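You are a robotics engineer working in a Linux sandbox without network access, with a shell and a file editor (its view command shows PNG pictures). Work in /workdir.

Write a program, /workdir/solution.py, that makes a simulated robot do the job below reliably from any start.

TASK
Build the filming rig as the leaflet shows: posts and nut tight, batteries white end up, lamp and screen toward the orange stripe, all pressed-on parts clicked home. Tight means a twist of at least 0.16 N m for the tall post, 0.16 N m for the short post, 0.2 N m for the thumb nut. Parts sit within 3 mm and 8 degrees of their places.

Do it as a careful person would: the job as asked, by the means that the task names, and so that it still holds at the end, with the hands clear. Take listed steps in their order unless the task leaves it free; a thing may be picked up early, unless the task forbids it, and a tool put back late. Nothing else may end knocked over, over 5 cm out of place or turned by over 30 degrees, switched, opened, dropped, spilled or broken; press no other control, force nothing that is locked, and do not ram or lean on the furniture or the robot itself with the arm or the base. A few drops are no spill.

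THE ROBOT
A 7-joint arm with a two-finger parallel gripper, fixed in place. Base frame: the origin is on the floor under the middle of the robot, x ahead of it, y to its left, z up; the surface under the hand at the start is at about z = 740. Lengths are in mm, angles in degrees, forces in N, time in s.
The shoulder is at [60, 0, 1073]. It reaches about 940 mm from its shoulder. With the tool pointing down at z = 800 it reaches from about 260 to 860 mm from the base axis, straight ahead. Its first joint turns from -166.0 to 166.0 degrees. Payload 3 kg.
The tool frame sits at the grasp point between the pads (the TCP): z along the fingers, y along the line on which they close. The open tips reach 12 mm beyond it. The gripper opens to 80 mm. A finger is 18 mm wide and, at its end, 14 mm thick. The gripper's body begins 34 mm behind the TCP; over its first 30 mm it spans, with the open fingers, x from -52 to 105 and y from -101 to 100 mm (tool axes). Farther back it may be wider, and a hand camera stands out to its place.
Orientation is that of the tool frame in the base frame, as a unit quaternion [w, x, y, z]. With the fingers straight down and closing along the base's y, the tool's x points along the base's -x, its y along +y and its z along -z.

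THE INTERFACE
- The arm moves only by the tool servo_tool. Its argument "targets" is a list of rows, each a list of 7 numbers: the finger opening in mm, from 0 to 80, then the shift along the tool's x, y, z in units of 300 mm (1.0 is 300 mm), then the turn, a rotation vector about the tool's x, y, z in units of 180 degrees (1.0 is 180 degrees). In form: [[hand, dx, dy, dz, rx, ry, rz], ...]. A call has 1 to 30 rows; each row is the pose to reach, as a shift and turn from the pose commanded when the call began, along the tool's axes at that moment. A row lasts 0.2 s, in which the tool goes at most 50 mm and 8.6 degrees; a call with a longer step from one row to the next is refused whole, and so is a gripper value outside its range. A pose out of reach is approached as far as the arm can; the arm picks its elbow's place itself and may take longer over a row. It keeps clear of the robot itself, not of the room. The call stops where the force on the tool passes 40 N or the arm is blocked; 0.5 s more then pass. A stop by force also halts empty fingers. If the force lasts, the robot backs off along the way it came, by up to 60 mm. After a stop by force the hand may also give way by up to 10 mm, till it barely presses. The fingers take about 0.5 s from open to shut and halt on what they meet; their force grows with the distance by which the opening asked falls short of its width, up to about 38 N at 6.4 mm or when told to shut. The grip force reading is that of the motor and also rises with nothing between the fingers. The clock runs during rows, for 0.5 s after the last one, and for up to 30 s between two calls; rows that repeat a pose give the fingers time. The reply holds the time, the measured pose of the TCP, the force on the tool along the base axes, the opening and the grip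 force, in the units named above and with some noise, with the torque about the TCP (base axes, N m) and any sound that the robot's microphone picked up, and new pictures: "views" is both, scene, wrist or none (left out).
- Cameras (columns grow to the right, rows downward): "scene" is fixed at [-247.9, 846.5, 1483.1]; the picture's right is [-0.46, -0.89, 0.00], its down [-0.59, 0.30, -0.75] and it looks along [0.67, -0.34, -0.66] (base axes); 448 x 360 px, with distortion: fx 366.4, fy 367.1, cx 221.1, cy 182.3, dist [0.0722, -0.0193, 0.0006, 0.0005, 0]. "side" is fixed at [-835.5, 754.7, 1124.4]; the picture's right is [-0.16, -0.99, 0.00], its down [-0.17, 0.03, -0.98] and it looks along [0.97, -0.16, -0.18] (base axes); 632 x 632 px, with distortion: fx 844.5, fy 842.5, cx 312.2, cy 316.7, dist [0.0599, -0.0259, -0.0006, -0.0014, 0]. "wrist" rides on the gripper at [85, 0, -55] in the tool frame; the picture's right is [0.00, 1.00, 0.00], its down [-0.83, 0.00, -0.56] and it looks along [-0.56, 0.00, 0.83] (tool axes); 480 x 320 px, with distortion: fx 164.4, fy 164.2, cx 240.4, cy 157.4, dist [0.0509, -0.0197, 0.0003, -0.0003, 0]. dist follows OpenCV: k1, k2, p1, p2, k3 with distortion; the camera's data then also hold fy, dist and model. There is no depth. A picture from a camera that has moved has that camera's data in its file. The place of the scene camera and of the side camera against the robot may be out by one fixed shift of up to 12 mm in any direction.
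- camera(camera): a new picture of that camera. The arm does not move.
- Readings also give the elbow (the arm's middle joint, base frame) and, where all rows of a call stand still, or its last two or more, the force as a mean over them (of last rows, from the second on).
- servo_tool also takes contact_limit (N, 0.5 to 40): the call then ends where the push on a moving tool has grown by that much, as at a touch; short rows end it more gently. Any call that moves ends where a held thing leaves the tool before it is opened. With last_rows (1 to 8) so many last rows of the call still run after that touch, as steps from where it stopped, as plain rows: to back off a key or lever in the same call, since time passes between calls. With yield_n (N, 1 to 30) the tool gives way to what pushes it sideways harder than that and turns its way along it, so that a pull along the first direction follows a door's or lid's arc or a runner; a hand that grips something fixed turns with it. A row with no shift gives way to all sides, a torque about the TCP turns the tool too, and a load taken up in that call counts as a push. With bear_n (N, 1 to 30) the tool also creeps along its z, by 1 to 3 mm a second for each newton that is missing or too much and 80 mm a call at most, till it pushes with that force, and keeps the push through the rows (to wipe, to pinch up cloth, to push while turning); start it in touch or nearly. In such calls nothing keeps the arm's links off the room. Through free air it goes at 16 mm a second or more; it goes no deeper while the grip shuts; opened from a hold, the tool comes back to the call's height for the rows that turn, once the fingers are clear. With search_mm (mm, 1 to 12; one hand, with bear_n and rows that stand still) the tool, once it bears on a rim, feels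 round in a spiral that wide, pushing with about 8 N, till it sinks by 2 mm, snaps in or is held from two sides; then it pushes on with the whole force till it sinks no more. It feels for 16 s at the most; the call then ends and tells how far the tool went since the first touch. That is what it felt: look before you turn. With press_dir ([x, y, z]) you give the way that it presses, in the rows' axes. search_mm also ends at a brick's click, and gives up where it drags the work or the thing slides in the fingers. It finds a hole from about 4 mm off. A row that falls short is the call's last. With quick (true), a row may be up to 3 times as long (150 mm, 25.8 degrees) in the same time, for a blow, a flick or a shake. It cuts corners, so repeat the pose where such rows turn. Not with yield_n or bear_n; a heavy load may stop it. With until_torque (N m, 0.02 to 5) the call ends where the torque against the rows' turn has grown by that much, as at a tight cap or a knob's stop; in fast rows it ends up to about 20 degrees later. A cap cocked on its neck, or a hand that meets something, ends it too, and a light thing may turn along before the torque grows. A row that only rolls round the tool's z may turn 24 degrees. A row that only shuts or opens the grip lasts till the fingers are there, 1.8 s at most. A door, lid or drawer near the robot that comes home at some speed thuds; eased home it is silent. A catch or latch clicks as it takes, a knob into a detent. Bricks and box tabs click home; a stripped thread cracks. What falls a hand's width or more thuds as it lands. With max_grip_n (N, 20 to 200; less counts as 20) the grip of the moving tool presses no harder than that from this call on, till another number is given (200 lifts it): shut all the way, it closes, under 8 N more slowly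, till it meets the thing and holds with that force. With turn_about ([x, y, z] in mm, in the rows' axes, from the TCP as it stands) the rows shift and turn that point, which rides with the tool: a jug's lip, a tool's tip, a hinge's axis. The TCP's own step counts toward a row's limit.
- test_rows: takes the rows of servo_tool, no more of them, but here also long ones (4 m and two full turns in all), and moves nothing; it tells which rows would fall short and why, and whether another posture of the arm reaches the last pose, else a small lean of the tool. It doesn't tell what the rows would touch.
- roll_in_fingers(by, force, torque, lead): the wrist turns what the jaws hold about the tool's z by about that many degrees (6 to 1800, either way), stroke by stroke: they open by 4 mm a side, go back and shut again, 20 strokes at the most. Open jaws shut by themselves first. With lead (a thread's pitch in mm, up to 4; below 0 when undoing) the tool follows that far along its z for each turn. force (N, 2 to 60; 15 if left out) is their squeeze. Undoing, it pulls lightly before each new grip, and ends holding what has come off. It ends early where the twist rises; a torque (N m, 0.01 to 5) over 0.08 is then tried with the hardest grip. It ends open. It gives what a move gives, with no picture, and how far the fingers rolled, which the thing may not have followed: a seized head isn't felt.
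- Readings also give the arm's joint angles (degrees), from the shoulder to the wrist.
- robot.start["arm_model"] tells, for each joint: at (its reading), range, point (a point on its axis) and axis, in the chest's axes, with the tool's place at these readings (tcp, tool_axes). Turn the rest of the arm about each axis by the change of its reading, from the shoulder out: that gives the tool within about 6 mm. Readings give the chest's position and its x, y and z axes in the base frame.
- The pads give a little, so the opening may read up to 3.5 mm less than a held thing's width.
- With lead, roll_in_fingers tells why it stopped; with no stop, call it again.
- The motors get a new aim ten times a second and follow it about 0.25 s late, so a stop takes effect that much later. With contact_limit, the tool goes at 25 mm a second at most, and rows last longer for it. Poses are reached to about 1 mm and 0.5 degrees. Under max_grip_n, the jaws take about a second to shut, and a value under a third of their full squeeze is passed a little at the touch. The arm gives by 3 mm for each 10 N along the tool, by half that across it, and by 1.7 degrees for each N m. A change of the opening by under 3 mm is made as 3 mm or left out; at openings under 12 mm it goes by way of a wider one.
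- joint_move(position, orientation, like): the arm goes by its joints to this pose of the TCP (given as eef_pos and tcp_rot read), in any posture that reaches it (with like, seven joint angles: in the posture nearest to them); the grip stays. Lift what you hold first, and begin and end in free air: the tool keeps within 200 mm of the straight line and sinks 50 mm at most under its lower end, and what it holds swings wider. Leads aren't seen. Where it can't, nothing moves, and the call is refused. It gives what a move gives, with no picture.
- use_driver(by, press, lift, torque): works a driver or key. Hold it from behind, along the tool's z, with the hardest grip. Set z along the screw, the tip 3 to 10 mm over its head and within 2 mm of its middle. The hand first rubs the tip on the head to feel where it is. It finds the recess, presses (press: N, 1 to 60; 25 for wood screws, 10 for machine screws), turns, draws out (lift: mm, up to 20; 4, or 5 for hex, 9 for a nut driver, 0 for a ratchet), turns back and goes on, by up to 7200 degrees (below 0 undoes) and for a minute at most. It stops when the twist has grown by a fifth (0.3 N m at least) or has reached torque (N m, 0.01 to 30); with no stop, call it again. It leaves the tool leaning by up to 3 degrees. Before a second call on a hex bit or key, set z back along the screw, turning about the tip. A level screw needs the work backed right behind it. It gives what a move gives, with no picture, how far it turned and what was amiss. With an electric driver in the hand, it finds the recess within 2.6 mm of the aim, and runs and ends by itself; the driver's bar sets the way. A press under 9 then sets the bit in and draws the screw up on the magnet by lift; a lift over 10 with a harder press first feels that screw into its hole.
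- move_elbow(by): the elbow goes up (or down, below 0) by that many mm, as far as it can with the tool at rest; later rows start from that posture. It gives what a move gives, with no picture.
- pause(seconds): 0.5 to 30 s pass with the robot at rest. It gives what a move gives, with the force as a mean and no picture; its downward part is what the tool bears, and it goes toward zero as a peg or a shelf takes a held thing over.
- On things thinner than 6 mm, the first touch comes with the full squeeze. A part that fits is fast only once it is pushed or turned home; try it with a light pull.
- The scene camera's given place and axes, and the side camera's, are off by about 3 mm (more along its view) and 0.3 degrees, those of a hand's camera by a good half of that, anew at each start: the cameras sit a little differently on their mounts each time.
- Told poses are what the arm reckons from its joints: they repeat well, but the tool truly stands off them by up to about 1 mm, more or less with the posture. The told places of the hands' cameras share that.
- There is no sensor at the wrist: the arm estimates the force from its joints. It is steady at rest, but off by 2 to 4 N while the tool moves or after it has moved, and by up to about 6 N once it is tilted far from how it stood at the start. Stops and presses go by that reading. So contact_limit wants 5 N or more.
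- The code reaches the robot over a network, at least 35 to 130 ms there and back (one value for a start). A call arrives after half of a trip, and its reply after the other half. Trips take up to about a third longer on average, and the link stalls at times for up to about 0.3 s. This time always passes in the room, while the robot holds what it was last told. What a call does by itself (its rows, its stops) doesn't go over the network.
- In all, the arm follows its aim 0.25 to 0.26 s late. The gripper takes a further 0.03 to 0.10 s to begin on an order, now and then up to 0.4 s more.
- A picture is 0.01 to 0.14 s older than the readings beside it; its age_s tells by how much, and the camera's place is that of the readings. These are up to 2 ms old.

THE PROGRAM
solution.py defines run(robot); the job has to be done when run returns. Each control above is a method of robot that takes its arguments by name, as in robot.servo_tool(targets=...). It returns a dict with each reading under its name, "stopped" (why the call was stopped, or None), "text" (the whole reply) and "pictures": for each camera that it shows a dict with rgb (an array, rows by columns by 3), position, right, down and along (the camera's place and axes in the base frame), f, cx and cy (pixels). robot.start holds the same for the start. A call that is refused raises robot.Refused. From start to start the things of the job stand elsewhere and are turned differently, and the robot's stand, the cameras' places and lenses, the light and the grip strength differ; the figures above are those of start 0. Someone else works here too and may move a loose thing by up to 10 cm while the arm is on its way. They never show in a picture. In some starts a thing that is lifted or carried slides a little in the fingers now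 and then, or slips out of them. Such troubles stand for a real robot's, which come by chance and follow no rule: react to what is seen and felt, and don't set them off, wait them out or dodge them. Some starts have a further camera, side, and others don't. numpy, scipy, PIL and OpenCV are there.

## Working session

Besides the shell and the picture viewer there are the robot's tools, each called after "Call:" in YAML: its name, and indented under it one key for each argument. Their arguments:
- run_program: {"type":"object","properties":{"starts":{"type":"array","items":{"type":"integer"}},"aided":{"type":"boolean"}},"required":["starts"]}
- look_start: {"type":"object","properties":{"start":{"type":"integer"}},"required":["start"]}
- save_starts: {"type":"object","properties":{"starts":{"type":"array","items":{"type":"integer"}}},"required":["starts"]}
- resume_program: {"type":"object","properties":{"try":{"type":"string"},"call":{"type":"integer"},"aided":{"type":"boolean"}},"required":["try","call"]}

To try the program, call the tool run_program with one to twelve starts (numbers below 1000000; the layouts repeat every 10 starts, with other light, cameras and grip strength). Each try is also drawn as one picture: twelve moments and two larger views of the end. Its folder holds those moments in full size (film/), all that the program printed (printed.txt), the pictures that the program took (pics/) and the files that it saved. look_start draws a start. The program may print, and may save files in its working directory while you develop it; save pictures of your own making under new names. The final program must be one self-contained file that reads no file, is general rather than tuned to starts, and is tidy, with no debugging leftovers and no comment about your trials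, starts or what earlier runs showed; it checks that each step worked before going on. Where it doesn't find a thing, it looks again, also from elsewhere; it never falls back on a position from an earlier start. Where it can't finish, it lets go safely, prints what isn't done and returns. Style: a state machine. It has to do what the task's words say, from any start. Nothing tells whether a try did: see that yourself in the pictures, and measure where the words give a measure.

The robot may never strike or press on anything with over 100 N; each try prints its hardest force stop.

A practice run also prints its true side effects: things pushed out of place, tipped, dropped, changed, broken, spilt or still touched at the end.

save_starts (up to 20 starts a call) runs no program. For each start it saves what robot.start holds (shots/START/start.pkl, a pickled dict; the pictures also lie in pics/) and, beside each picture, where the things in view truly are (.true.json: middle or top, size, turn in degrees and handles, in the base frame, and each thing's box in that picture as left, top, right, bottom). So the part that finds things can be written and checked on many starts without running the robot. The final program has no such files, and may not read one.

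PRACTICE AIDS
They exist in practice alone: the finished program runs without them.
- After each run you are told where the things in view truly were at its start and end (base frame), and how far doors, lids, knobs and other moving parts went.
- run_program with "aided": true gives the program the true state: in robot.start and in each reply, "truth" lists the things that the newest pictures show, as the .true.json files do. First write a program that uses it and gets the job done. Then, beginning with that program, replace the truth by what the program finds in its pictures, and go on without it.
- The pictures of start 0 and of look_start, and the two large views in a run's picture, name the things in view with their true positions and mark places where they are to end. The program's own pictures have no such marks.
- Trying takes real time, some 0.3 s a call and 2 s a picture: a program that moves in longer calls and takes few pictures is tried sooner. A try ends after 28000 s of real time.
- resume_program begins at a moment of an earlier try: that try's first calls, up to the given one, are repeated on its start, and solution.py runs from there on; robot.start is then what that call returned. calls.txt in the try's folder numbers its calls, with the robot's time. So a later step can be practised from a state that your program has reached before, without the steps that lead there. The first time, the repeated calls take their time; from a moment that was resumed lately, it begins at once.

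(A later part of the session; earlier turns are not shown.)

```bash
cd /workdir; cat dev/mk.py; cat dev/hooks.py; cat src/b_parts.py
```

```text
# python3 dev/mk.py dev [resume.pkl|-] [until]   |   python3 dev/mk.py final
import sys,glob,os
src=''.join(open(f).read() for f in sorted(glob.glob('/workdir/src/[a-z]_*.py')))
if sys.argv[1]=='final':
    out='\n'.join(l for l in src.split('\n') if not l.rstrip().endswith('#dev'))
else:
    resume=sys.argv[2] if len(sys.argv)>2 and sys.argv[2]!='-' else None
    out=src+'\n\n'+open('/workdir/dev/hooks.py').read()+'\ndef run(robot): dev_run(robot,%r,%r,%r)\n'%(resume and ','.join(map(os.path.abspath,resume.split(','))),sys.argv[3] if len(sys.argv)>3 else None,sys.argv[4] if len(sys.argv)>4 else None)
open('/workdir/solution.py','w').write(out); compile(out,'solution.py','exec')
# development hooks: logging, truth comparison, state snapshots
import pickle,os,sys,time,glob
NAMES={'rig plate':'plate','phone cradle':'cradle','smartphone':'phone','lamp filter':'filter','thumb nut':'nut','video lamp':'lamp','battery cover':'cover','top clamp':'clamp','microphone holder':'holder','parts block':'block'}
DEV=dict(truth=[],robot=None,t0=time.time(),last=None)
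def ncall(): return DEV['robot']._n-1+DEV.get('offset',0)
def log(*a,quiet=False):
    with open('log.txt','a') as f: print('#%d'%ncall(),*a,file=f)
def saw(reading,view):
    DEV['truth']=reading.get('truth') or []
    pickle.dump(reading,open('v%04d.pkl'%ncall(),'wb'))
def show(P): return '%s yaw %.1f tilt %.1f'%(P[:3,3].round(1),yaw_of(P),tilt_of(P))
def off(name,P):
    key='battery' if 'battery' in name and name!='cover' else name
    c=[t for t in DEV['truth'] if NAMES.get(t['name'],t['name'])==key]
    if not c: return ''
    m=apply(P,SHAPES[name].middle); t=min(c,key=lambda t:np.linalg.norm(m-t['centre']))
    return 'ERR(%.1f %.1f %.1f%s%s)'%(*(m-t['centre']),'' if name in ROUND else ' y%.1f'%wrap(yaw_of(P)-t['yaw'],180 if name in REVERSIBLE else 360),' t%d/%.0f'%(t['tilt'],tilt_of(P)) if t['tilt'] or tilt_of(P)>1 else '')
def told(fit,place,frame=None):
    F=pose(place[:3,3]) if frame is None else frame; D=inverse(F)@fit.motion@F
    return 's%.2f n%d c%.2f d(%.1f %.1f %.1f|%.1f %.1f %.1f)'%(fit.support,fit.seen,fit.colour,*D[:3,3],*Rotation.from_matrix(D[:3,:3]).as_rotvec(degrees=True))
class Halt(BaseException): pass
def report(e):
    import traceback
    if not isinstance(e,Trouble): log('PRINT CRASH',traceback.format_exc()[-900:].replace('\n',' | '))
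def halt(): raise Halt()
def snapshot(b,state):
    d=dict(state=state.name,call=ncall())
    for k in ('arm','bench','pilot','finder','planner',''):
        o=getattr(b,k) if k else b
        d[k]={a:v for a,v in vars(o).items() if a not in('arm','bench','pilot','finder','planner','robot','cells','move','reading')}
    d['move']=b.move and {**vars(b.move),'kind':b.move.kind.name,'grip':vars(b.move.grip)}
    d['tint']=b.finder.tint; d['planner']['failed']=[]; d['time']=b.arm.reading['time']; d['pos']=b.arm.reading['eef_pos']
    pickle.dump(d,open('s%04d_%s.pkl'%(ncall(),state.name),'wb'))
def restore(b,f):
    d=pickle.load(open(f,'rb'))
    for k in ('arm','bench','pilot','finder','planner',''): vars(getattr(b,k) if k else b).update(d[k])
    if b.bench.rim is None: b.bench.rim=b.bench.walls
    m=d['move']; b.move=m and Move(**{**m,'kind':Kind[m['kind']],'grip':Grip(**m['grip'])})
    return State[d['state']]
def entering(b,state):
    snapshot(b,state)
    if state.name in('PLAN','RECOVER','FINISH'): log('==',state.name,b.part,'real %.0fs'%(time.time()-DEV['t0']),'sim %.0f'%b.arm.reading['time'])
    if state.name=='PLAN' and b.part==DEV.get('until'): halt()
def gym(spec):
    rng=np.random.default_rng(int.from_bytes(os.urandom(4),'little')); names=[n for n in STEPS if (n in spec.split(',') if spec[0]>'9' else rng.random()<float(spec))]
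    names=[n for n in names if n!='phone' or 'phone' in spec]; log('GYM',names); travel=Pilot.travel
    def dropping(self,goal,opening=None):
        if not self.load or self.load[0] not in names: return travel(self,goal,opening)
        n=self.load[0]; names.remove(n); arm=self.arm; way=self.route(goal,arm.width); way=[p for a,b in zip([arm.aim,*way],way) for p in line(a,b,45,8.3) if distance(a,b)>.5 or not np.allclose(a,b,atol=.01)]
        k=int(rng.integers(0,max(1,min(len(way)-2,20))))
        if k>8: arm.follow(way[:k-6]); way=way[k-6:]; k=6
        way=(way+way[-1:]*3)[:k+3]; rel=[inverse(arm.aim)@p for p in way]; w=min(arm.width+14,80)
        rows=[[0 if i<k else w,*(r[:3,3]/300).tolist(),*(Rotation.from_matrix(r[:3,:3]).as_rotvec()/np.pi).tolist()] for i,r in enumerate(rel)]
        arm.call('servo_tool',targets=rows); arm.aim=arm.tool; arm.hold(2,w); arm.hold(1,0); log('DROP',n,'row',k,'foot %.0f'%((arm.tool@self.load[1])[2,3]-self.bench.table),'w',arm.width)
        raise Trouble('dropped on purpose')
    Pilot.travel=dropping
def dev_run(robot,resume=None,until=None,drops=None):
    DEV.update(robot=robot,until=until)
    if drops: gym(drops)
    global print
    import builtins
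    def print(*a,**k):
        builtins.print(*a,**k)
        if 'file' not in k: log('PRINT',*a)
    try:
        if resume:
            resume=min(resume.split(','),key=lambda f:np.linalg.norm(np.subtract(pickle.load(open(f,'rb'))['pos'],robot.start['eef_pos'])))
            Finder.__init__=lambda s,a,b,p:vars(s).update(arm=a,bench=b,pilot=p)
            b=Builder(robot); st=restore(b,resume); DEV['offset']=pickle.load(open(resume,'rb'))['call']+1
            if until=='next': DEV['until']=[*STEPS,None][len(b.done)+1]
            b.run(st)
        else: Builder(robot).run()
    except Halt: print('halted')
def lie_off(name,g): e,P,base=g.evidence,g.place,g.base; return '=> %.2f up(%.2f %.2f %.2f) at(%.0f %.0f %.0f) %s %s'%(e,*P[2,:3],*apply(P,SHAPES[name].middle),base or '',off(name,P))


# ---------------------------------------------------------------- the parts
# A part's frame lies at the middle of its foot; its front (stripe, screen, lip) faces -y.

UP, UNDER, FRONT = (0, 0, 1), (0, 0, -1), (0, -1, 0)
PLATE_TOP = 11.2
BOSS, LAMP_STUD, MIC_STUD = (0, -21.5), (-135, 10.5), (135, 10.5)

SCREEN = [box(x, (-4.1, -4.1), z, colour, FRONT) for x, z, colour in (  # the panels of the picture that it shows
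    (139, (3, 67.5), "any"), ((50.3, 69.5), (3, 67.5), "any"), ((-20.3, 11.7), (22, 52), "any"),
    ((22, 36.7), (19, 46), "any"), ((-69.5, -20.3), (3, 29), "paper"))]
BATTERY = Shape(rod(14, (0, 36), "green"), rod(14, (36, 49), "white"), spacing=2)
SHAPES = {
    "plate": Shape(box(329.2, (-52.6, 59.8), (3, PLATE_TOP)), box(329, (-59.8, -52.6), (3, PLATE_TOP), "orange"),
                   rod(6.3, (PLATE_TOP, 23.4), "steel", LAMP_STUD), rod(6.3, (PLATE_TOP, 23.4), "steel", MIC_STUD),
                   box(12, (-27.5, -15.5), (PLATE_TOP, 21.7), "steel"), rod(6.3, (21.7, 33), "steel", BOSS)),
    "leaflet": Shape(box(423, (0, 3), (0, 305), "paper"), spacing=8),
    "block": Shape(box(170, 130, (0, 23.8), "wood"), box(168, 4, (23.8, 23.8), "any", UP),
                   box(168, (43.3, 52.7), (23.8, 23.8), "any", UP), rod(15.2, (23.8, 23.8), "any", (-60, -45), UP),
                   rod(15.2, (23.8, 23.8), "any", (-10, -45), UP)),
    "lamp": Shape(box(83.7, (-15.9, 24), (0, 75.2)), box(69.6, (-23.6, -15.9), (0, 6)),
                  box((34.8, 41.85), (-23.6, -15.9), (0, 71)), box((-41.85, -34.8), (-23.6, -15.9), (0, 71)),
                  box(69.4, (-15.9, -15.9), (8.8, 71), "white", FRONT), rod(12.5, (0, 0), at=(0, 4.3), facing=UNDER),
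                  rod(15.2, (75.2, 75.2), at=(16, 8), facing=UP), rod(15.2, (75.2, 75.2), at=(-16, 8), facing=UP)),
    "cradle": Shape(box(44, (-35.4, 36), (0, 12.2)), box(44, (28.7, 36), (12.2, 83.8)),
                    box(43.6, (15, 19), (12.2, 23.2), "orange"), rod(5.8, (83.8, 95.3), "steel", (0, 32.3)),
                    box(13.4, (-25.7, -12.3), (12.2, 12.2), facing=UP)),
    "nut": Shape(rod(24.7, (0, 17.2), "gold"), rod(23, (17.2, 18.2), "gold"), rod(6.5, (0, 0), "any", facing=UNDER),
                 spacing=2),
    "short post": Shape(rod(26.2, (0, 31.5), "red"), rod(24.4, (31.5, 34.8), "red"), rod(11.8, (34.8, 47.8), "any"),
                        rod(9, (0, 0), "any", facing=UNDER), spacing=2),
    "holder": Shape(rod(31.8, (0, 45.1), "white"), rod(23.3, (45.1, 45.1), "any", facing=UP), spacing=2),
    "cover": Shape(box(59.5, 23.4, (0, 18.4), "any"), box(59.5, 23.4, (18.4, 19), "grey"),
                   box(51, 18.2, (0, 0), facing=UNDER), spacing=2),
    "windscreen": Shape(rod(38, (0, 38.5)), rod(27, (38.5, 43.5)), spacing=2),
    "clamp": Shape(box(35.7, 27.8, (8.3, 22.2)), box(35.6, (-13.8, -9.3), (0, 8.3), "orange"),
                   box(35.7, (9.8, 13.9), (0, 8.3)), rod(7.4, (22.2, 22.2), at=(0, 5.1), facing=UP), spacing=2),
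    "tall post": Shape(rod(26.2, (0, 56.5), "any"), rod(24.4, (56.5, 59.8), "steel"), rod(11.8, (59.8, 72.8), "steel"),
                       rod(26.2, (0, 0), "steel", facing=UNDER), rod(9, (0, 0), "any", facing=UNDER), spacing=2),
    "left battery": BATTERY,
    "right battery": BATTERY,
    "filter": Shape(box(76, 3.2, (0, 68), "amber"), box(25.5, 3.2, (68, 73.4), "amber"),
                    box(25.5, 12, (73.4, 88), "amber")),
    "phone": Shape(box(146, 8.2, (0, 70.5), "teal"), *SCREEN),
    "microphone": Shape(rod(19.8, (0, 72), "any"), rod(16, (72, 94)), rod(10, (94, 98.2)), spacing=2),
}
ROUND = {name for name, shape in SHAPES.items() if shape.round.all()}
LEANING = pose((0, 0, 4), turn(X, -30))  # how the leaflet stands
IN_BLOCK = {"left battery": upright(-60, -45, 6), "right battery": upright(-10, -45, 6),
            "microphone": upright(50, -45, 6), "filter": upright(0, 0, 6), "phone": upright(0, 48, 6)}
IN_SLOTS = ("filter", "phone")  # these can slide along their slots in the block
REVERSIBLE = ("filter", "cover")  # these fit either way round
LOOSE = [name for name in SHAPES if name not in IN_BLOCK]  # what stands on the table at first
TUMBLES = {"cradle": ((0, 128.5, 270), (90, 270)), "filter": ((0, 86.5, 180, 273.5), (90, 270)),
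           "phone": ((0, 90, 180, 270), (270,))}  # the turns about x and y, where they are not those of a box


def rests(name):
    """The poses in which a part can lie on a table at height 0, upright first."""
    about_x, about_y = ((0, 90, 180), ()) if name in ROUND else TUMBLES.get(name, ((0, 90, 180, 270), (90, 270)))
    return [SHAPES[name].laid(turn(axis, angle)) for axis, angles in ((X, about_x), (Y, about_y)) for angle in angles]


def leanings(name, rest):
    """The poses in which a part lies about like this, but with one side up on something low."""
    return [SHAPES[name].laid(turn(axis, tilt) @ rest[:3, :3])
            for axis in ((X,) if name in ROUND else (X, Y)) for tilt in (-15, 15)]


@dataclass(frozen=True)
class Grip:
    """Where the pads go, the width between them, and the axis along which they close (None: any level one)."""
    point: tuple
    width: float
    across: str = None
    force: float = 200
    squash: float = 3.5
    clearance: float = 13

    @property
    def opening(self):
        return min(self.width + self.clearance, 80)

    def fits(self, width):
        return self.width - self.squash < width < self.width + 2.5

    def grasps(self, leans):
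        """Poses of the tool in the part's frame."""
        headings = {None: range(0, 360, 15), "x": (90, 270), "y": (0, 180), "z": (0, 180)}[self.across]
        frame = pose(self.point, turn(X, 90 * (self.across == "z")))
        return [frame @ tool_at((0, 0, 0), heading, lean) for heading in headings for lean in leans]


def grips_at(width, across=None, x=(0,), y=(0,), z=(0,), **softness):
    return [Grip(point, width, across, **softness) for point in itertools.product(x, y, z)]


@dataclass(frozen=True)
class Step:
    """How a part joins its base. Heights count from its seat: it meets the base at entry and sinks freely to rest."""
    base: str
    seat: tuple
    joint: str
    entry: float
    rest: float
    grips: tuple
    shy: float = 0  # keeps the part this far in front of its base on the way down to the entry
    pecks: tuple = ()  # where to try a part that would jam if it were rubbed round to find its way in


BATTERY_GRIPS = (Grip((0, 0, 49), 14),)
STEPS = {  # in the leaflet's order
    "tall post": Step("plate", (*LAMP_STUD, PLATE_TOP), "screw", 12.2, 4, (Grip((0, 0, 47), 25.6),)),
    "short post": Step("plate", (*MIC_STUD, PLATE_TOP), "screw", 12.2, 4, (Grip((0, 0, 23), 25.6),)),
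    "cradle": Step("plate", (0, -2.5, PLATE_TOP), "slot", 22, 0,
                   (Grip((0, 32.3, 72), 44, "x"), Grip((0, 32.3, 73), 7.3, "y"))),
    "nut": Step("plate", (*BOSS, 23.3), "screw", 9.8, 6, (Grip((0, 0, 15.5), 24.7), Grip((0, 0, 17.5), 24.7))),
    "lamp": Step("tall post", (0, -4.3, 59.5), "snap", 13.5, 3, (Grip((0, 4.3, 56), 39.9, "y"),)),
    "holder": Step("short post", (0, 0, 34.5), "snap", 13, 6, (Grip((0, 0, 32), 31.8),)),
    "left battery": Step("lamp", (-16, 8, 37), "slot", 38, 3.5, BATTERY_GRIPS),
    "right battery": Step("lamp", (16, 8, 37), "slot", 38, 3.5, BATTERY_GRIPS),
    "filter": Step("lamp", (0, -17.6, 6), "slot", 63, 0, (Grip((0, 0, 84), 25.5, "x"), Grip((0, 0, 84), 12, "y")),
                   shy=2.5, pecks=((0, 1), (1, 0.6), (-1, 0.6), (2, 0.6), (-2, 0.6), (0, 2))),
    "cover": Step("lamp", (0, 8, 75.3), "snap", 11, 2, (Grip((0, 0, 15), 59.5, "x"), Grip((0, 0, 17.5), 59.5, "x"),
                                                        Grip((0, 0, 17.5), 23.4, "y"))),
    "phone": Step("cradle", (0, 24, 12), "slot", 11.5, 0, (Grip((-37, 0, 59), 8.2, "y"), Grip((37, 0, 59), 8.2, "y")),
                  shy=4, pecks=((0, 1), (0, 2), (0, -1))),
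    "microphone": Step("holder", (0, 0, 19), "slot", 26, 0, (Grip((0, 0, 86), 16),)),
    "windscreen": Step("microphone", (0, 0, 72), "snap", 26, 2, (Grip((0, 0, 29), 38, force=20, squash=18),)),
    "clamp": Step("cradle", (0, 27.1, 76.3), "snap", 11, 3,
                  (Grip((0, 0, 17), 27.8, "y"), Grip((0, 3.5, 21), 35.7, "x"))),
}
STUD_GRIPS = {"tall post": Grip((*LAMP_STUD, 28), 6.3), "short post": Grip((*MIC_STUD, 28), 6.3)}
NEAR_GRIPS = {"lamp": [Grip((x, -32.5, z), 7, "x") for x in (-38.3, 38.3) for z in (40, 55)],
              "cradle": [Grip((0, y, 18), 44, "x") for y in (0, -22)]}  # to draw a part by that is too far to lift
PUSH_GRIPS = [Grip((x, -82, 19), width, "x") for x, width in ((0, 67), (20, 50), (-20, 50))]
FINGERTIPS = Grip((0, 0, 0), 0, clearance=0)
TURNING_GRIPS = {  # to take a fallen part by, from any side
    "tall post": grips_at(25.6, z=(15, 30, 45)) + grips_at(72.8, "z", z=(36.4,)),
    "short post": grips_at(25.6, z=(8, 16, 24)) + grips_at(47.8, "z", z=(23.9,)),
    "cradle": (grips_at(44, "x", y=(32.3,), z=(10, 45, 72)) + grips_at(44, "x", y=(-25, 0), z=(6,))
               + grips_at(7.3, "y", x=(-12, 12), y=(32.3,), z=(55, 72))
               + grips_at(12.2, "z", x=(-14, 14), y=(-26,), z=(6.1,))),
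    "nut": grips_at(24.7, z=(5, 9, 13)) + grips_at(18.2, "z", z=(9.1,)),
    "lamp": (grips_at(47.6, "y", x=(-38, 38), y=(0.2,), z=(14, 38, 61))
             + grips_at(75.2, "z", x=(-30, 0, 30), y=(-6, 4, 14), z=(37.6,))),
    "holder": grips_at(31.8, z=(10, 22, 35)) + grips_at(45.1, "z", z=(22.5,)),
    "left battery": grips_at(14, z=(5, 15, 25, 35, 44)) + grips_at(49, "z", z=(24.5,)),
    "right battery": grips_at(14, z=(5, 15, 25, 35, 44)) + grips_at(49, "z", z=(24.5,)),
    "filter": (grips_at(25.5, "x", z=(81, 85)) + grips_at(12, "y", z=(81,))
               + grips_at(3.2, "y", x=(-29, 29), z=(9, 34, 59), squash=2.8)),
    "cover": (grips_at(59.5, "x", y=(-6, 0, 6), z=(5, 13)) + grips_at(23.4, "y", x=(-20, 0, 20), z=(5, 13))
              + grips_at(19, "z", x=(-22, 22), z=(9.5,))),
    "phone": (grips_at(8.2, "y", x=(-58, -37, 37, 58), z=(12, 59))
              + grips_at(70.5, "z", x=(0, 20), y=(-6, 6), z=(35.25,))),
    "microphone": grips_at(19.8, z=(15, 45, 62)) + grips_at(16, z=(85,)),
    "windscreen": grips_at(38, z=(10, 20, 30), force=20, squash=18),
    "clamp": grips_at(35.7, "x", y=(-8, 0, 8), z=(12, 18)) + grips_at(27.8, "y", x=(-11, 0, 11), z=(6, 16)),
}
```

```bash
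cd /workdir; cp -r src /tmp/src_058; python3 dev/mk.py dev - - 0.3; tail -2 solution.py; df -h /workdir | tail -1; du -sh runs
```

```text
def run(robot): dev_run(robot,None,'-','0.3')
/dev/vda        252G   14G   68G  18% /
13G	runs
```

```bash
cd /workdir; python3 dev/mk.py dev - - "right battery,cover,microphone,windscreen,clamp"; tail -1 solution.py
```

```text
def run(robot): dev_run(robot,None,'-','right battery,cover,microphone,windscreen,clamp')
```

Call:
run_program:
  starts: [7010,7011,7012,7013,7014,7015,7016,7017,7019]
  aided: true

```text
start 7010: the program ran to its end; ended at 2031 s after 813 calls; force stops 0; side effects: none; picture: runs/058_start7010/film.png
truly, at the start (base frame, mm): rig plate middle [494.0, 590.0, 757.0], turned -41.0 degrees; phone cradle middle [188.0, 840.0, 788.0], turned -18.0 degrees; smartphone middle [778.0, 441.0, 781.0], turned -46.0 degrees; microphone middle [746.0, 340.0, 795.0], turned -46.0 degrees; lamp filter middle [744.0, 407.0, 790.0], turned -46.0 degrees; battery middle [670.0, 419.0, 770.0], turned -46.0 degrees; battery middle [704.0, 383.0, 770.0], turned -46.0 degrees; tall post middle [308.0, 758.0, 776.0], turned 128.0 degrees; short post middle [467.0, 385.0, 764.0], turned 115.0 degrees; thumb nut middle [343.0, 506.0, 749.0], turned 169.0 degrees; video lamp middle [348.0, 834.0, 777.0], turned -63.0 degrees; battery cover middle [249.0, 557.0, 749.0], turned -57.0 degrees; top clamp middle [423.0, 461.0, 751.0], turned -35.0 degrees; microphone holder middle [566.0, 308.0, 762.0], turned -35.0 degrees; windscreen middle [698.0, 268.0, 762.0], turned -76.0 degrees
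truly, at the end (base frame, mm): rig plate middle [491.0, 591.0, 757.0], turned -41.0 degrees; phone cradle middle [489.0, 589.0, 799.0], turned -40.0 degrees; smartphone middle [504.0, 607.0, 798.0], turned -40.0 degrees; microphone middle [600.0, 509.0, 855.0], turned -59.0 degrees; lamp filter middle [382.0, 671.0, 861.0], turned -41.0 degrees; battery middle [388.0, 701.0, 873.0], turned 38.0 degrees; battery middle [411.0, 680.0, 873.0], turned 42.0 degrees; tall post middle [397.0, 688.0, 788.0], turned 118.0 degrees; short post middle [600.0, 509.0, 775.0], turned 119.0 degrees; thumb nut middle [477.0, 574.0, 772.0], turned -73.0 degrees; video lamp middle [394.0, 685.0, 849.0], turned -41.0 degrees; battery cover middle [399.0, 691.0, 896.0], turned 139.0 degrees; top clamp middle [507.0, 610.0, 838.0], turned -40.0 degrees; microphone holder middle [600.0, 509.0, 809.0], turned -24.0 degrees; windscreen middle [600.0, 509.0, 899.0], turned 167.0 degrees; parts block middle [731.0, 412.0, 752.0], turned -44.0 degrees
right battery, carry: dropped on purpose
cover, carry: dropped on purpose
microphone, carry: dropped on purpose
windscreen, carry: dropped on purpose
clamp, carry: dropped on purpose
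The rig is built.

start 7011: the program ran to its end; ended at 1447 s after 499 calls; force stops 0; side effects: none; picture: runs/058_start7011/film.png
truly, at the start (base frame, mm): rig plate middle [515.0, 620.0, 757.0], turned -61.0 degrees; phone cradle middle [151.0, 801.0, 788.0], turned -86.0 degrees; smartphone middle [813.0, 439.0, 781.0], turned -51.0 degrees; microphone middle [772.0, 342.0, 795.0], turned -51.0 degrees; lamp filter middle [775.0, 409.0, 790.0], turned -51.0 degrees; battery middle [703.0, 427.0, 770.0], turned -51.0 degrees; battery middle [734.0, 388.0, 770.0], turned -51.0 degrees; tall post middle [252.0, 750.0, 776.0], turned 121.0 degrees; short post middle [422.0, 368.0, 764.0], turned 156.0 degrees; thumb nut middle [331.0, 487.0, 749.0], turned 156.0 degrees; video lamp middle [378.0, 834.0, 777.0], turned -52.0 degrees; battery cover middle [201.0, 653.0, 749.0], turned -44.0 degrees; top clamp middle [431.0, 498.0, 751.0], turned -63.0 degrees; microphone holder middle [605.0, 401.0, 762.0], turned -29.0 degrees; windscreen middle [710.0, 293.0, 762.0], turned -10.0 degrees
truly, at the end (base frame, mm): rig plate middle [503.0, 583.0, 757.0], turned -49.0 degrees; phone cradle middle [501.0, 580.0, 799.0], turned -49.0 degrees; smartphone middle [729.0, 396.0, 781.0], turned -47.0 degrees; microphone middle [694.0, 296.0, 795.0], turned -47.0 degrees; lamp filter middle [694.0, 364.0, 790.0], turned -47.0 degrees; battery middle [415.0, 706.0, 873.0], turned 26.0 degrees; battery middle [572.0, 721.0, 747.0], turned 45.0 degrees; tall post middle [423.0, 691.0, 788.0], turned 90.0 degrees; short post middle [599.0, 487.0, 775.0], turned 152.0 degrees; thumb nut middle [487.0, 568.0, 772.0], turned -90.0 degrees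; video lamp middle [420.0, 689.0, 849.0], turned -49.0 degrees; battery cover middle [201.0, 653.0, 749.0], turned -44.0 degrees; top clamp middle [431.0, 498.0, 751.0], turned -63.0 degrees; microphone holder middle [599.0, 487.0, 809.0], turned -19.0 degrees; windscreen middle [739.0, 197.0, 759.0], turned 22.0 degrees; leaflet middle [645.0, 794.0, 873.0], turned -45.0 degrees
left battery, carry: dropped on purpose
right battery, carry: dropped on purpose
right battery, plan: no way to go on was found
right battery, plan: no way to go on was found
right battery, plan: no way to go on was found
right battery, plan: no way to go on was found
right battery, plan: no way to go on was found
right battery, plan: no way to go on was found
Not done: right battery, filter, cover, phone, microphone, windscreen, clamp

start 7012: the program ran to its end; ended at 2440 s after 914 calls; force stops 0; side effects: none; picture: runs/058_start7012/film.png
truly, at the start (base frame, mm): rig plate middle [473.0, 589.0, 757.0], turned -43.0 degrees; phone cradle middle [172.0, 745.0, 788.0], turned -71.0 degrees; smartphone middle [743.0, 474.0, 781.0], turned -42.0 degrees; microphone middle [717.0, 372.0, 795.0], turned -42.0 degrees; lamp filter middle [710.0, 438.0, 790.0], turned -42.0 degrees; battery middle [636.0, 446.0, 770.0], turned -42.0 degrees; battery middle [673.0, 412.0, 770.0], turned -42.0 degrees; tall post middle [452.0, 772.0, 776.0], turned 120.0 degrees; short post middle [563.0, 322.0, 764.0], turned 105.0 degrees; thumb nut middle [323.0, 544.0, 749.0], turned 131.0 degrees; video lamp middle [353.0, 820.0, 777.0], turned -59.0 degrees; battery cover middle [278.0, 792.0, 749.0], turned -25.0 degrees; top clamp middle [412.0, 458.0, 751.0],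 turned -47.0 degrees; microphone holder middle [632.0, 339.0, 762.0], turned -32.0 degrees; windscreen middle [668.0, 204.0, 762.0], turned -49.0 degrees
truly, at the end (base frame, mm): rig plate middle [473.0, 589.0, 757.0], turned -43.0 degrees; phone cradle middle [472.0, 586.0, 799.0], turned -42.0 degrees; smartphone middle [488.0, 604.0, 798.0], turned -43.0 degrees; microphone middle [579.0, 504.0, 855.0], turned -49.0 degrees; lamp filter middle [366.0, 671.0, 861.0], turned -43.0 degrees; battery middle [373.0, 702.0, 873.0], turned 46.0 degrees; battery middle [396.0, 680.0, 873.0], turned 39.0 degrees; tall post middle [381.0, 688.0, 788.0], turned 94.0 degrees; short post middle [579.0, 504.0, 775.0], turned 135.0 degrees; thumb nut middle [458.0, 573.0, 772.0], turned -112.0 degrees; video lamp middle [379.0, 685.0, 849.0], turned -43.0 degrees; battery cover middle [384.0, 691.0, 896.0], turned -43.0 degrees; top clamp middle [490.0, 606.0, 838.0], turned -42.0 degrees; microphone holder middle [579.0, 504.0, 809.0], turned -16.0 degrees; windscreen middle [579.0, 504.0, 899.0], turned -17.0 degrees; parts block middle [698.0, 441.0, 752.0], turned -42.0 degrees
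lamp, carry: dropped on purpose
right battery, carry: dropped on purpose
microphone, carry: dropped on purpose
microphone, plan: not found: microphone
windscreen, carry: dropped on purpose
clamp, carry: dropped on purpose
The rig is built.

start 7013: the program ran to its end; ended at 2629 s after 961 calls; force stops 0; side effects: none; picture: runs/058_start7013/film.png
truly, at the start (base frame, mm): rig plate middle [511.0, 604.0, 757.0], turned -39.0 degrees; phone cradle middle [233.0, 826.0, 788.0], turned -95.0 degrees; smartphone middle [817.0, 451.0, 781.0], turned -53.0 degrees; microphone middle [773.0, 355.0, 795.0], turned -53.0 degrees; lamp filter middle [779.0, 422.0, 790.0], turned -53.0 degrees; battery middle [706.0, 443.0, 770.0], turned -53.0 degrees; battery middle [737.0, 403.0, 770.0], turned -53.0 degrees; tall post middle [291.0, 740.0, 776.0], turned 133.0 degrees; short post middle [510.0, 305.0, 764.0], turned 115.0 degrees; thumb nut middle [322.0, 546.0, 749.0], turned 145.0 degrees; video lamp middle [381.0, 827.0, 777.0], turned -19.0 degrees; battery cover middle [327.0, 615.0, 749.0], turned -52.0 degrees; top clamp middle [387.0, 520.0, 751.0], turned -34.0 degrees; microphone holder middle [540.0, 404.0, 762.0], turned -70.0 degrees; windscreen middle [613.0, 359.0, 762.0], turned -83.0 degrees
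truly, at the end (base frame, mm): rig plate middle [511.0, 603.0, 757.0], turned -39.0 degrees; phone cradle middle [509.0, 601.0, 799.0], turned -39.0 degrees; smartphone middle [754.0, 383.0, 781.0], turned -28.0 degrees; microphone middle [755.0, 276.0, 795.0], turned -28.0 degrees; lamp filter middle [399.0, 678.0, 861.0], turned -39.0 degrees; battery middle [401.0, 709.0, 873.0], turned 6.0 degrees; battery middle [427.0, 688.0, 873.0], turned 24.0 degrees; tall post middle [412.0, 695.0, 788.0], turned 127.0 degrees; short post middle [622.0, 526.0, 775.0], turned 122.0 degrees; thumb nut middle [497.0, 586.0, 772.0], turned -98.0 degrees; video lamp middle [409.0, 692.0, 849.0], turned -39.0 degrees; battery cover middle [77.0, 519.0, 770.0], turned 60.0 degrees; top clamp middle [387.0, 520.0, 751.0], turned -34.0 degrees; microphone holder middle [622.0, 526.0, 809.0], turned -78.0 degrees; windscreen middle [613.0, 359.0, 762.0], turned -83.0 degrees
right battery, carry: dropped on purpose
cover, carry: dropped on purpose
cover, grip: the fingers did not get the cover
cover, grip: the fingers met something on their way to the cover
cover, grip: the arm was stopped on its way: out of reach
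cover, plan: no way to go on was found
cover, plan: no way to go on was found
cover, plan: no way to go on was found
Not done: cover, phone, microphone, windscreen, clamp

start 7014: the program ran to its end; ended at 2056 s after 699 calls; force stops 0; side effects: none; picture: runs/058_start7014/film.png
truly, at the start (base frame, mm): rig plate middle [530.0, 577.0, 757.0], turned -40.0 degrees; phone cradle middle [183.0, 769.0, 788.0], turned -78.0 degrees; smartphone middle [788.0, 418.0, 781.0], turned -56.0 degrees; microphone middle [739.0, 324.0, 795.0], turned -56.0 degrees; lamp filter middle [748.0, 391.0, 790.0], turned -56.0 degrees; battery middle [677.0, 415.0, 770.0], turned -56.0 degrees; battery middle [705.0, 374.0, 770.0], turned -56.0 degrees; tall post middle [426.0, 786.0, 776.0], turned 131.0 degrees; short post middle [477.0, 420.0, 764.0], turned 170.0 degrees; thumb nut middle [332.0, 511.0, 749.0], turned 136.0 degrees; video lamp middle [353.0, 835.0, 777.0], turned -21.0 degrees; battery cover middle [353.0, 725.0, 749.0], turned -39.0 degrees; top clamp middle [431.0, 455.0, 751.0], turned -77.0 degrees; microphone holder middle [482.0, 351.0, 762.0], turned -61.0 degrees; windscreen middle [572.0, 229.0, 762.0], turned -36.0 degrees
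truly, at the end (base frame, mm): rig plate middle [529.0, 577.0, 757.0], turned -40.0 degrees; phone cradle middle [527.0, 576.0, 799.0], turned -39.0 degrees; smartphone middle [700.0, 552.0, 750.0], turned -45.0 degrees; microphone middle [689.0, 294.0, 795.0], turned -51.0 degrees; lamp filter middle [416.0, 654.0, 861.0], turned -40.0 degrees; battery middle [421.0, 685.0, 873.0], turned 50.0 degrees; battery middle [446.0, 664.0, 873.0], turned 14.0 degrees; tall post middle [431.0, 671.0, 788.0], turned 108.0 degrees; short post middle [639.0, 499.0, 775.0], turned -167.0 degrees; thumb nut middle [515.0, 561.0, 772.0], turned -102.0 degrees; video lamp middle [429.0, 668.0, 849.0], turned -40.0 degrees; battery cover middle [434.0, 674.0, 896.0], turned -40.0 degrees; top clamp middle [431.0, 455.0, 751.0], turned -77.0 degrees; microphone holder middle [639.0, 499.0, 809.0], turned -71.0 degrees; windscreen middle [572.0, 229.0, 762.0], turned -36.0 degrees; leaflet middle [674.0, 780.0, 873.0], turned -47.0 degrees
tall post, carry: dropped on purpose
right battery, carry: dropped on purpose
phone, carry: the arm was stopped on its way: stopped in row 6: the held thing left the tool; the commanded pose is now the measured one
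phone, plan: no way to go on was found
phone, plan: no way to go on was found
phone, plan: no way to go on was found
phone, plan: no way to go on was found
phone, plan: no way to go on was found
phone, plan: no way to go on was found
Not done: phone, microphone, windscreen, clamp

start 7015: the program ran to its end; ended at 1948 s after 792 calls; force stops 0; side effects: none; picture: runs/058_start7015/film.png
truly, at the start (base frame, mm): rig plate middle [508.0, 594.0, 757.0], turned -52.0 degrees; phone cradle middle [193.0, 822.0, 788.0], turned -55.0 degrees; smartphone middle [810.0, 438.0, 781.0], turned -38.0 degrees; microphone middle [792.0, 334.0, 795.0], turned -38.0 degrees; lamp filter middle [780.0, 400.0, 790.0], turned -38.0 degrees; battery middle [705.0, 401.0, 770.0], turned -38.0 degrees; battery middle [745.0, 371.0, 770.0], turned -38.0 degrees; tall post middle [315.0, 687.0, 776.0], turned 123.0 degrees; short post middle [552.0, 375.0, 764.0], turned 145.0 degrees; thumb nut middle [325.0, 550.0, 749.0], turned 155.0 degrees; video lamp middle [355.0, 826.0, 777.0], turned -34.0 degrees; battery cover middle [211.0, 642.0, 749.0], turned -45.0 degrees; top clamp middle [431.0, 485.0, 751.0], turned -46.0 degrees; microphone holder middle [453.0, 328.0, 762.0], turned -34.0 degrees; windscreen middle [641.0, 189.0, 762.0], turned -48.0 degrees
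truly, at the end (base frame, mm): rig plate middle [517.0, 571.0, 757.0], turned -51.0 degrees; phone cradle middle [515.0, 570.0, 799.0], turned -50.0 degrees; smartphone middle [533.0, 584.0, 798.0], turned -51.0 degrees; microphone middle [610.0, 473.0, 855.0], turned 41.0 degrees; lamp filter middle [422.0, 669.0, 861.0], turned -51.0 degrees; battery middle [433.0, 697.0, 873.0], turned 10.0 degrees; battery middle [453.0, 673.0, 873.0], turned 66.0 degrees; tall post middle [439.0, 682.0, 788.0], turned 103.0 degrees; short post middle [610.0, 473.0, 775.0], turned 159.0 degrees; thumb nut middle [500.0, 557.0, 772.0], turned -93.0 degrees; video lamp middle [436.0, 680.0, 849.0], turned -51.0 degrees; battery cover middle [442.0, 684.0, 896.0], turned 130.0 degrees; top clamp middle [535.0, 587.0, 838.0], turned -50.0 degrees; microphone holder middle [610.0, 473.0, 809.0], turned -38.0 degrees; windscreen middle [610.0, 472.0, 899.0], turned -23.0 degrees; parts block middle [773.0, 396.0, 752.0], turned -38.0 degrees
right battery, carry: dropped on purpose
cover, carry: dropped on purpose
microphone, carry: dropped on purpose
windscreen, carry: dropped on purpose
clamp, carry: dropped on purpose
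The rig is built.

start 7016: the program ran to its end; ended at 2163 s after 855 calls; force stops 0; side effects: none; picture: runs/058_start7016/film.png
truly, at the start (base frame, mm): rig plate middle [527.0, 611.0, 757.0], turned -48.0 degrees; phone cradle middle [173.0, 778.0, 788.0], turned -81.0 degrees; smartphone middle [792.0, 434.0, 781.0], turned -33.0 degrees; microphone middle [783.0, 329.0, 795.0], turned -33.0 degrees; lamp filter middle [766.0, 394.0, 790.0], turned -33.0 degrees; battery middle [691.0, 389.0, 770.0], turned -33.0 degrees; battery middle [733.0, 362.0, 770.0], turned -33.0 degrees; tall post middle [263.0, 745.0, 776.0], turned 148.0 degrees; short post middle [606.0, 392.0, 764.0], turned 129.0 degrees; thumb nut middle [313.0, 488.0, 749.0], turned 102.0 degrees; video lamp middle [382.0, 790.0, 777.0], turned -47.0 degrees; battery cover middle [255.0, 552.0, 749.0], turned -43.0 degrees; top clamp middle [342.0, 580.0, 751.0], turned -53.0 degrees; microphone holder middle [581.0, 344.0, 762.0], turned -29.0 degrees; windscreen middle [658.0, 315.0, 762.0], turned -38.0 degrees
truly, at the end (base frame, mm): rig plate middle [532.0, 583.0, 757.0], turned -43.0 degrees; phone cradle middle [530.0, 582.0, 799.0], turned -42.0 degrees; smartphone middle [546.0, 599.0, 798.0], turned -43.0 degrees; microphone middle [637.0, 499.0, 855.0], turned -3.0 degrees; lamp filter middle [424.0, 667.0, 861.0], turned -43.0 degrees; battery middle [431.0, 696.0, 873.0], turned 1.0 degrees; battery middle [454.0, 674.0, 873.0], turned -133.0 degrees; tall post middle [440.0, 682.0, 788.0], turned 106.0 degrees; short post middle [638.0, 499.0, 775.0], turned 150.0 degrees; thumb nut middle [517.0, 567.0, 772.0], turned -138.0 degrees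; video lamp middle [437.0, 680.0, 849.0], turned -43.0 degrees; battery cover middle [442.0, 685.0, 896.0], turned 136.0 degrees; top clamp middle [548.0, 601.0, 838.0], turned -43.0 degrees; microphone holder middle [638.0, 499.0, 809.0], turned -12.0 degrees; windscreen middle [637.0, 499.0, 899.0], turned -23.0 degrees; parts block middle [758.0, 391.0, 752.0], turned -33.0 degrees
left battery, carry: dropped on purpose
right battery, carry: dropped on purpose
cover, carry: dropped on purpose
microphone, carry: dropped on purpose
clamp, carry: dropped on purpose
The rig is built.

start 7017: the program ran to its end; ended at 1705 s after 602 calls; force stops 0; side effects: none; picture: runs/058_start7017/film.png
truly, at the start (base frame, mm): rig plate middle [660.0, 150.0, 757.0], turned -90.0 degrees; phone cradle middle [604.0, 525.0, 788.0], turned -86.0 degrees; smartphone middle [805.0, -193.0, 781.0], turned -59.0 degrees; microphone middle [751.0, -284.0, 795.0], turned -59.0 degrees; lamp filter middle [763.0, -218.0, 790.0], turned -59.0 degrees; battery middle [694.0, -190.0, 770.0], turned -59.0 degrees; battery middle [720.0, -233.0, 770.0], turned -59.0 degrees; tall post middle [602.0, 363.0, 776.0], turned 99.0 degrees; short post middle [386.0, 18.0, 764.0], turned 84.0 degrees; thumb nut middle [475.0, 265.0, 749.0], turned 78.0 degrees; video lamp middle [675.0, 384.0, 777.0], turned -106.0 degrees; battery cover middle [497.0, 347.0, 749.0], turned -123.0 degrees; top clamp middle [542.0, 236.0, 751.0], turned -107.0 degrees; microphone holder middle [536.0, -109.0, 762.0], turned -85.0 degrees; windscreen middle [410.0, -151.0, 762.0], turned -70.0 degrees
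truly, at the end (base frame, mm): rig plate middle [660.0, 152.0, 757.0], turned -90.0 degrees; phone cradle middle [657.0, 153.0, 799.0], turned -89.0 degrees; smartphone middle [805.0, -193.0, 781.0], turned -59.0 degrees; microphone middle [751.0, -284.0, 795.0], turned -59.0 degrees; lamp filter middle [763.0, -218.0, 790.0], turned -59.0 degrees; battery middle [674.0, 303.0, 873.0], turned -15.0 degrees; battery middle [479.0, -151.0, 747.0], turned -164.0 degrees; tall post middle [670.0, 287.0, 788.0], turned 100.0 degrees; short post middle [670.0, 17.0, 775.0], turned 86.0 degrees; thumb nut middle [638.0, 152.0, 772.0], turned -179.0 degrees; video lamp middle [666.0, 287.0, 849.0], turned -90.0 degrees; battery cover middle [497.0, 347.0, 749.0], turned -123.0 degrees; top clamp middle [542.0, 236.0, 751.0], turned -107.0 degrees; microphone holder middle [670.0, 17.0, 809.0], turned -71.0 degrees; windscreen middle [410.0, -151.0, 762.0], turned -70.0 degrees; parts block middle [763.0, -218.0, 752.0], turned -59.0 degrees
right battery, carry: dropped on purpose
right battery, carry: the arm was stopped on its way: stopped in row 4: the held thing left the tool; the commanded pose is now the measured one
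right battery, carry: the arm was stopped on its way: out of reach
right battery, carry: the arm was stopped on its way: out of reach
right battery, carry: the arm was stopped on its way: out of reach
right battery, carry: the arm was stopped on its way: out of reach
right battery, carry: the arm was stopped on its way: out of reach
Not done: right battery, filter, cover, phone, microphone, windscreen, clamp

start 7019: the program ran to its end; ended at 3279 s after 1271 calls; force stops 0; side effects: none; picture: runs/058_start7019/film.png
truly, at the start (base frame, mm): rig plate middle [515.0, 628.0, 757.0], turned -48.0 degrees; phone cradle middle [166.0, 841.0, 788.0], turned -22.0 degrees; smartphone middle [801.0, 413.0, 781.0], turned -59.0 degrees; microphone middle [748.0, 322.0, 795.0], turned -59.0 degrees; lamp filter middle [760.0, 388.0, 790.0], turned -59.0 degrees; battery middle [691.0, 416.0, 770.0], turned -59.0 degrees; battery middle [716.0, 373.0, 770.0], turned -59.0 degrees; tall post middle [344.0, 743.0, 776.0], turned 152.0 degrees; short post middle [544.0, 307.0, 764.0], turned 135.0 degrees; thumb nut middle [276.0, 573.0, 749.0], turned 158.0 degrees; video lamp middle [370.0, 821.0, 777.0], turned -41.0 degrees; battery cover middle [212.0, 614.0, 749.0], turned -15.0 degrees; top clamp middle [426.0, 435.0, 751.0], turned -58.0 degrees; microphone holder middle [608.0, 323.0, 762.0], turned -52.0 degrees; windscreen middle [680.0, 266.0, 762.0], turned -31.0 degrees
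truly, at the end (base frame, mm): rig plate middle [513.0, 599.0, 757.0], turned -40.0 degrees; phone cradle middle [512.0, 597.0, 799.0], turned -39.0 degrees; smartphone middle [526.0, 616.0, 798.0], turned -39.0 degrees; microphone middle [623.0, 521.0, 855.0], turned 163.0 degrees; lamp filter middle [401.0, 677.0, 861.0], turned -40.0 degrees; battery middle [407.0, 706.0, 873.0], turned -14.0 degrees; battery middle [431.0, 686.0, 873.0], turned 68.0 degrees; tall post middle [416.0, 693.0, 788.0], turned 144.0 degrees; short post middle [623.0, 521.0, 775.0], turned 143.0 degrees; thumb nut middle [499.0, 582.0, 772.0], turned -95.0 degrees; video lamp middle [413.0, 690.0, 849.0], turned -40.0 degrees; battery cover middle [418.0, 696.0, 896.0], turned -40.0 degrees; top clamp middle [426.0, 435.0, 751.0], turned -58.0 degrees; microphone holder middle [623.0, 521.0, 809.0], turned -31.0 degrees; windscreen middle [483.0, 228.0, 762.0], turned -111.0 degrees; parts block middle [698.0, 383.0, 752.0], turned -40.0 degrees
right battery, carry: dropped on purpose
cover, carry: dropped on purpose
microphone, carry: dropped on purpose
microphone, plan: not found: microphone
windscreen, carry: dropped on purpose
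windscreen, plan: not found: windscreen
windscreen, approach: the arm was stopped on its way: out of reach
windscreen, approach: the arm was stopped on its way: out of reach
windscreen, carry: the arm was stopped on its way: out of reach
windscreen, set_down: the arm was stopped on its way: out of reach
windscreen, recover: the arm was stopped on its way: out of reach
Not done: windscreen, clamp
windscreen, finish: the arm was stopped on its way: out of reach
```

```bash
cd /workdir; for s in 7017 7019 7013; do echo "=== $s"; grep -n "DROP\|PRINT\|MOVE\|LOST" runs/058_start$s/log.txt | tail -32 | cut -c1-230; done
```

```text
=== 7017
17:#44 MOVE MOUNT tall post (0, 0, 47) lean 0 {}
30:#88 MOVE MOUNT short post (0, 0, 23) lean 15 {'lean': 5}
44:#142 MOVE MOUNT cradle (0, 32.3, 72) lean 0 {}
53:#164 MOVE MOUNT nut (0, 0, 17.5) lean 0 {}
70:#267 MOVE MOUNT lamp (0, 4.3, 56) lean 0 {}
81:#297 MOVE MOUNT holder (0, 0, 32) lean 0 {}
93:#326 MOVE MOUNT left battery (0, 0, 49) lean 0 {'lamp': 4}
103:#348 MOVE MOUNT right battery (0, 0, 49) lean 0 {'lamp': 4}
107:#361 DROP right battery row 6 foot 143 w 0.0
108:#361 PRINT right battery, carry: dropped on purpose
121:#420 MOVE TURN right battery (0, 0, 25) lean 60 {'grip': 4, 'strain': 2, 'table': 4, 'lean': 15}
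124:#430 PRINT right battery, carry: the arm was stopped on its way: stopped in row 4: the held thing left the tool; the commanded pose is now the measured one
131:#449 MOVE TURN right battery (0, 0, 35) lean 67 {'grip': 4, 'strain': 3, 'table': 4, 'lean': 15}
134:#459 PRINT right battery, carry: the arm was stopped on its way: out of reach
141:#479 MOVE TURN right battery (0, 0, 44) lean 75 {'grip': 5, 'strain': 4, 'table': 4, 'lean': 15}
144:#489 PRINT right battery, carry: the arm was stopped on its way: out of reach
151:#510 MOVE TURN right battery (0, 0, 25) lean 60 {'grip': 4, 'strain': 2, 'table': 4, 'lean': 15}
154:#517 PRINT right battery, carry: the arm was stopped on its way: out of reach
161:#538 MOVE TURN right battery (0, 0, 35) lean 67 {'grip': 4, 'strain': 3, 'table': 4, 'lean': 15}
164:#548 PRINT right battery, carry: the arm was stopped on its way: out of reach
171:#568 MOVE TURN right battery (0, 0, 44) lean 75 {'grip': 5, 'strain': 4, 'table': 4, 'lean': 15}
174:#577 PRINT right battery, carry: the arm was stopped on its way: out of reach
181:#598 PRINT Not done: right battery, filter, cover, phone, microphone, windscreen, clamp
=== 7019
120:#401 PRINT right battery, carry: dropped on purpose
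128:#428 MOVE TURN right battery (0, 0, 25) lean 60 {'grip': 4, 'strain': 2, 'table': 4, 'lean': 15}
134:#453 MOVE MOUNT right battery (0, 0, 49) lean 0 {'lamp': 4}
145:#475 MOVE MOUNT filter (0, 0, 84) lean 0 {'itself': 4, 'lamp': 3}
158:#502 MOVE MOUNT cover (0, 0, 17.5) lean 0 {}
162:#514 DROP cover row 6 foot 195 w 0.0
163:#514 PRINT cover, carry: dropped on purpose
168:#533 MOVE MOUNT cover (0, 0, 17.5) lean 0 {}
180:#559 MOVE MOUNT phone (-37, 0, 59) lean 0 {'lamp': 3}
193:#588 MOVE MOUNT microphone (0, 0, 86) lean 0 {'itself': 2}
196:#600 DROP microphone row 3 foot 98 w 0.0
197:#600 PRINT microphone, carry: dropped on purpose
220:#739 PRINT microphone, plan: not found: microphone
227:#760 MOVE TURN microphone (0, 0, 62) lean 90 {'grip': 4, 'turns': 45}
233:#787 MOVE TURN microphone (0, 0, 45) lean 67 {'grip': 3, 'strain': 3, 'table': 3, 'lean': 15}
239:#813 MOVE MOUNT microphone (0, 0, 86) lean 0 {'itself': 2}
248:#833 MOVE MOUNT windscreen (0, 0, 29) lean 0 {}
252:#845 DROP windscreen row 6 foot 164 w 0.0
253:#845 PRINT windscreen, carry: dropped on purpose
274:#983 PRINT windscreen, plan: not found: windscreen
280:#1004 MOVE TURN windscreen (0, 0, 20) lean 0 {}
302:#1137 MOVE NUDGE windscreen (0, 0, 0) lean 92 {'microphone': 3, 'lean': 3, 'cant': 6, 'cramp': 70, 'way': 9, 'rolls': 20}
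303:#1138 PRINT windscreen, approach: the arm was stopped on its way: out of reach
308:#1150 MOVE NUDGE windscreen (0, 0, 0) lean 115 {'phone': 2, 'reach': 5, 'lean': 7, 'holder': 2, 'cramp': 85, 'way': 9, 'rolls': 7}
309:#1151 PRINT windscreen, approach: the arm was stopped on its way: out of reach
324:#1218 MOVE TURN windscreen (0, 0, 30) lean 60 {'grip': 2, 'strain': 2, 'lean': 15}
327:#1228 PRINT windscreen, carry: the arm was stopped on its way: out of reach
333:#1248 MOVE TURN windscreen (0, 0, 30) lean 60 {'strain': 2, 'table': 2, 'lean': 15}
337:#1267 PRINT windscreen, set_down: the arm was stopped on its way: out of reach
339:#1269 PRINT windscreen, recover: the arm was stopped on its way: out of reach
342:#1269 PRINT Not done: windscreen, clamp
343:#1271 PRINT windscreen, finish: the arm was stopped on its way: out of reach
=== 7013
120:#408 PRINT right battery, carry: dropped on purpose
126:#427 MOVE MOUNT right battery (0, 0, 49) lean 0 {'lamp': 4}
136:#448 MOVE MOUNT filter (0, 0, 84) lean 0 {'itself': 4, 'lamp': 3}
149:#477 MOVE MOUNT cover (0, 0, 17.5) lean 0 {}
153:#486 DROP cover row 7 foot 195 w 0.0
154:#486 PRINT cover, carry: dropped on purpose
160:#501 MOVE TURN cover (0, -6, 5) lean 150 {'grip': 2, 'turns': 45, 'tilt': 3, 'plate': 3, 'lean': 14}
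163:#509 PRINT cover, grip: the fingers did not get the cover
174:#556 MOVE TURN cover (0, 0, 5) lean 150 {'grip': 3, 'turns': 45, 'strain': 2, 'lean': 15}
180:#582 MOVE TURN cover (0, 0, 13) lean 45 {'tilt': 5, 'lean': 12}
185:#588 MOVE TURN cover (0, 0, 13) lean 38 {'tilt': 3, 'lean': 14}
191:#617 MOVE TURN cover (0, 0, 5) lean 150 {'grip': 3, 'turns': 45, 'strain': 2, 'lean': 15}
193:#627 PRINT cover, grip: the fingers met something on their way to the cover
198:#642 MOVE TURN cover (20, 0, 5) lean 150 {'grip': 4, 'turns': 45, 'strain': 2, 'lean': 15}
204:#670 MOVE TURN cover (-20, 0, 13) lean 53 {'tilt': 3, 'lean': 14}
208:#676 MOVE TURN cover (0, 0, 13) lean 60 {'tilt': 3, 'lean': 14}
215:#705 MOVE TURN cover (20, 0, 5) lean 150 {'grip': 4, 'turns': 45, 'strain': 2, 'lean': 15}
221:#733 MOVE TURN cover (0, 0, 13) lean 60 {'tilt': 3, 'lean': 14}
225:#739 MOVE TURN cover (-20, 0, 13) lean 75 {'tilt': 5, 'lean': 12, 'table': 3}
231:#768 MOVE TURN cover (20, 0, 5) lean 150 {'grip': 4, 'turns': 45, 'strain': 2, 'lean': 15}
237:#793 MOVE TURN cover (0, 0, 13) lean 53 {'grip': 3, 'lean': 15, 'table': 3}
243:#819 MOVE TURN cover (20, 0, 5) lean 150 {'grip': 4, 'turns': 45, 'strain': 2, 'lean': 15}
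245:#822 PRINT cover, grip: the arm was stopped on its way: out of reach
250:#837 MOVE TURN cover (20, 0, 5) lean 158 {'grip': 4, 'turns': 45, 'strain': 3, 'lean': 15}
256:#864 MOVE TURN cover (0, 0, 13) lean 53 {'grip': 3, 'lean': 15, 'table': 3}
260:#870 MOVE TURN cover (-20, 0, 13) lean 75 {'tilt': 5, 'lean': 12, 'table': 3}
266:#898 MOVE TURN cover (20, 0, 5) lean 158 {'grip': 4, 'turns': 45, 'strain': 3, 'lean': 15}
272:#921 MOVE TURN cover (20, 0, 13) lean 60 {'tilt': 3, 'lean': 14}
276:#927 PRINT cover, plan: no way to go on was found
281:#942 PRINT cover, plan: no way to go on was found
286:#957 PRINT cover, plan: no way to go on was found
289:#957 PRINT Not done: cover, phone, microphone, windscreen, clamp
```

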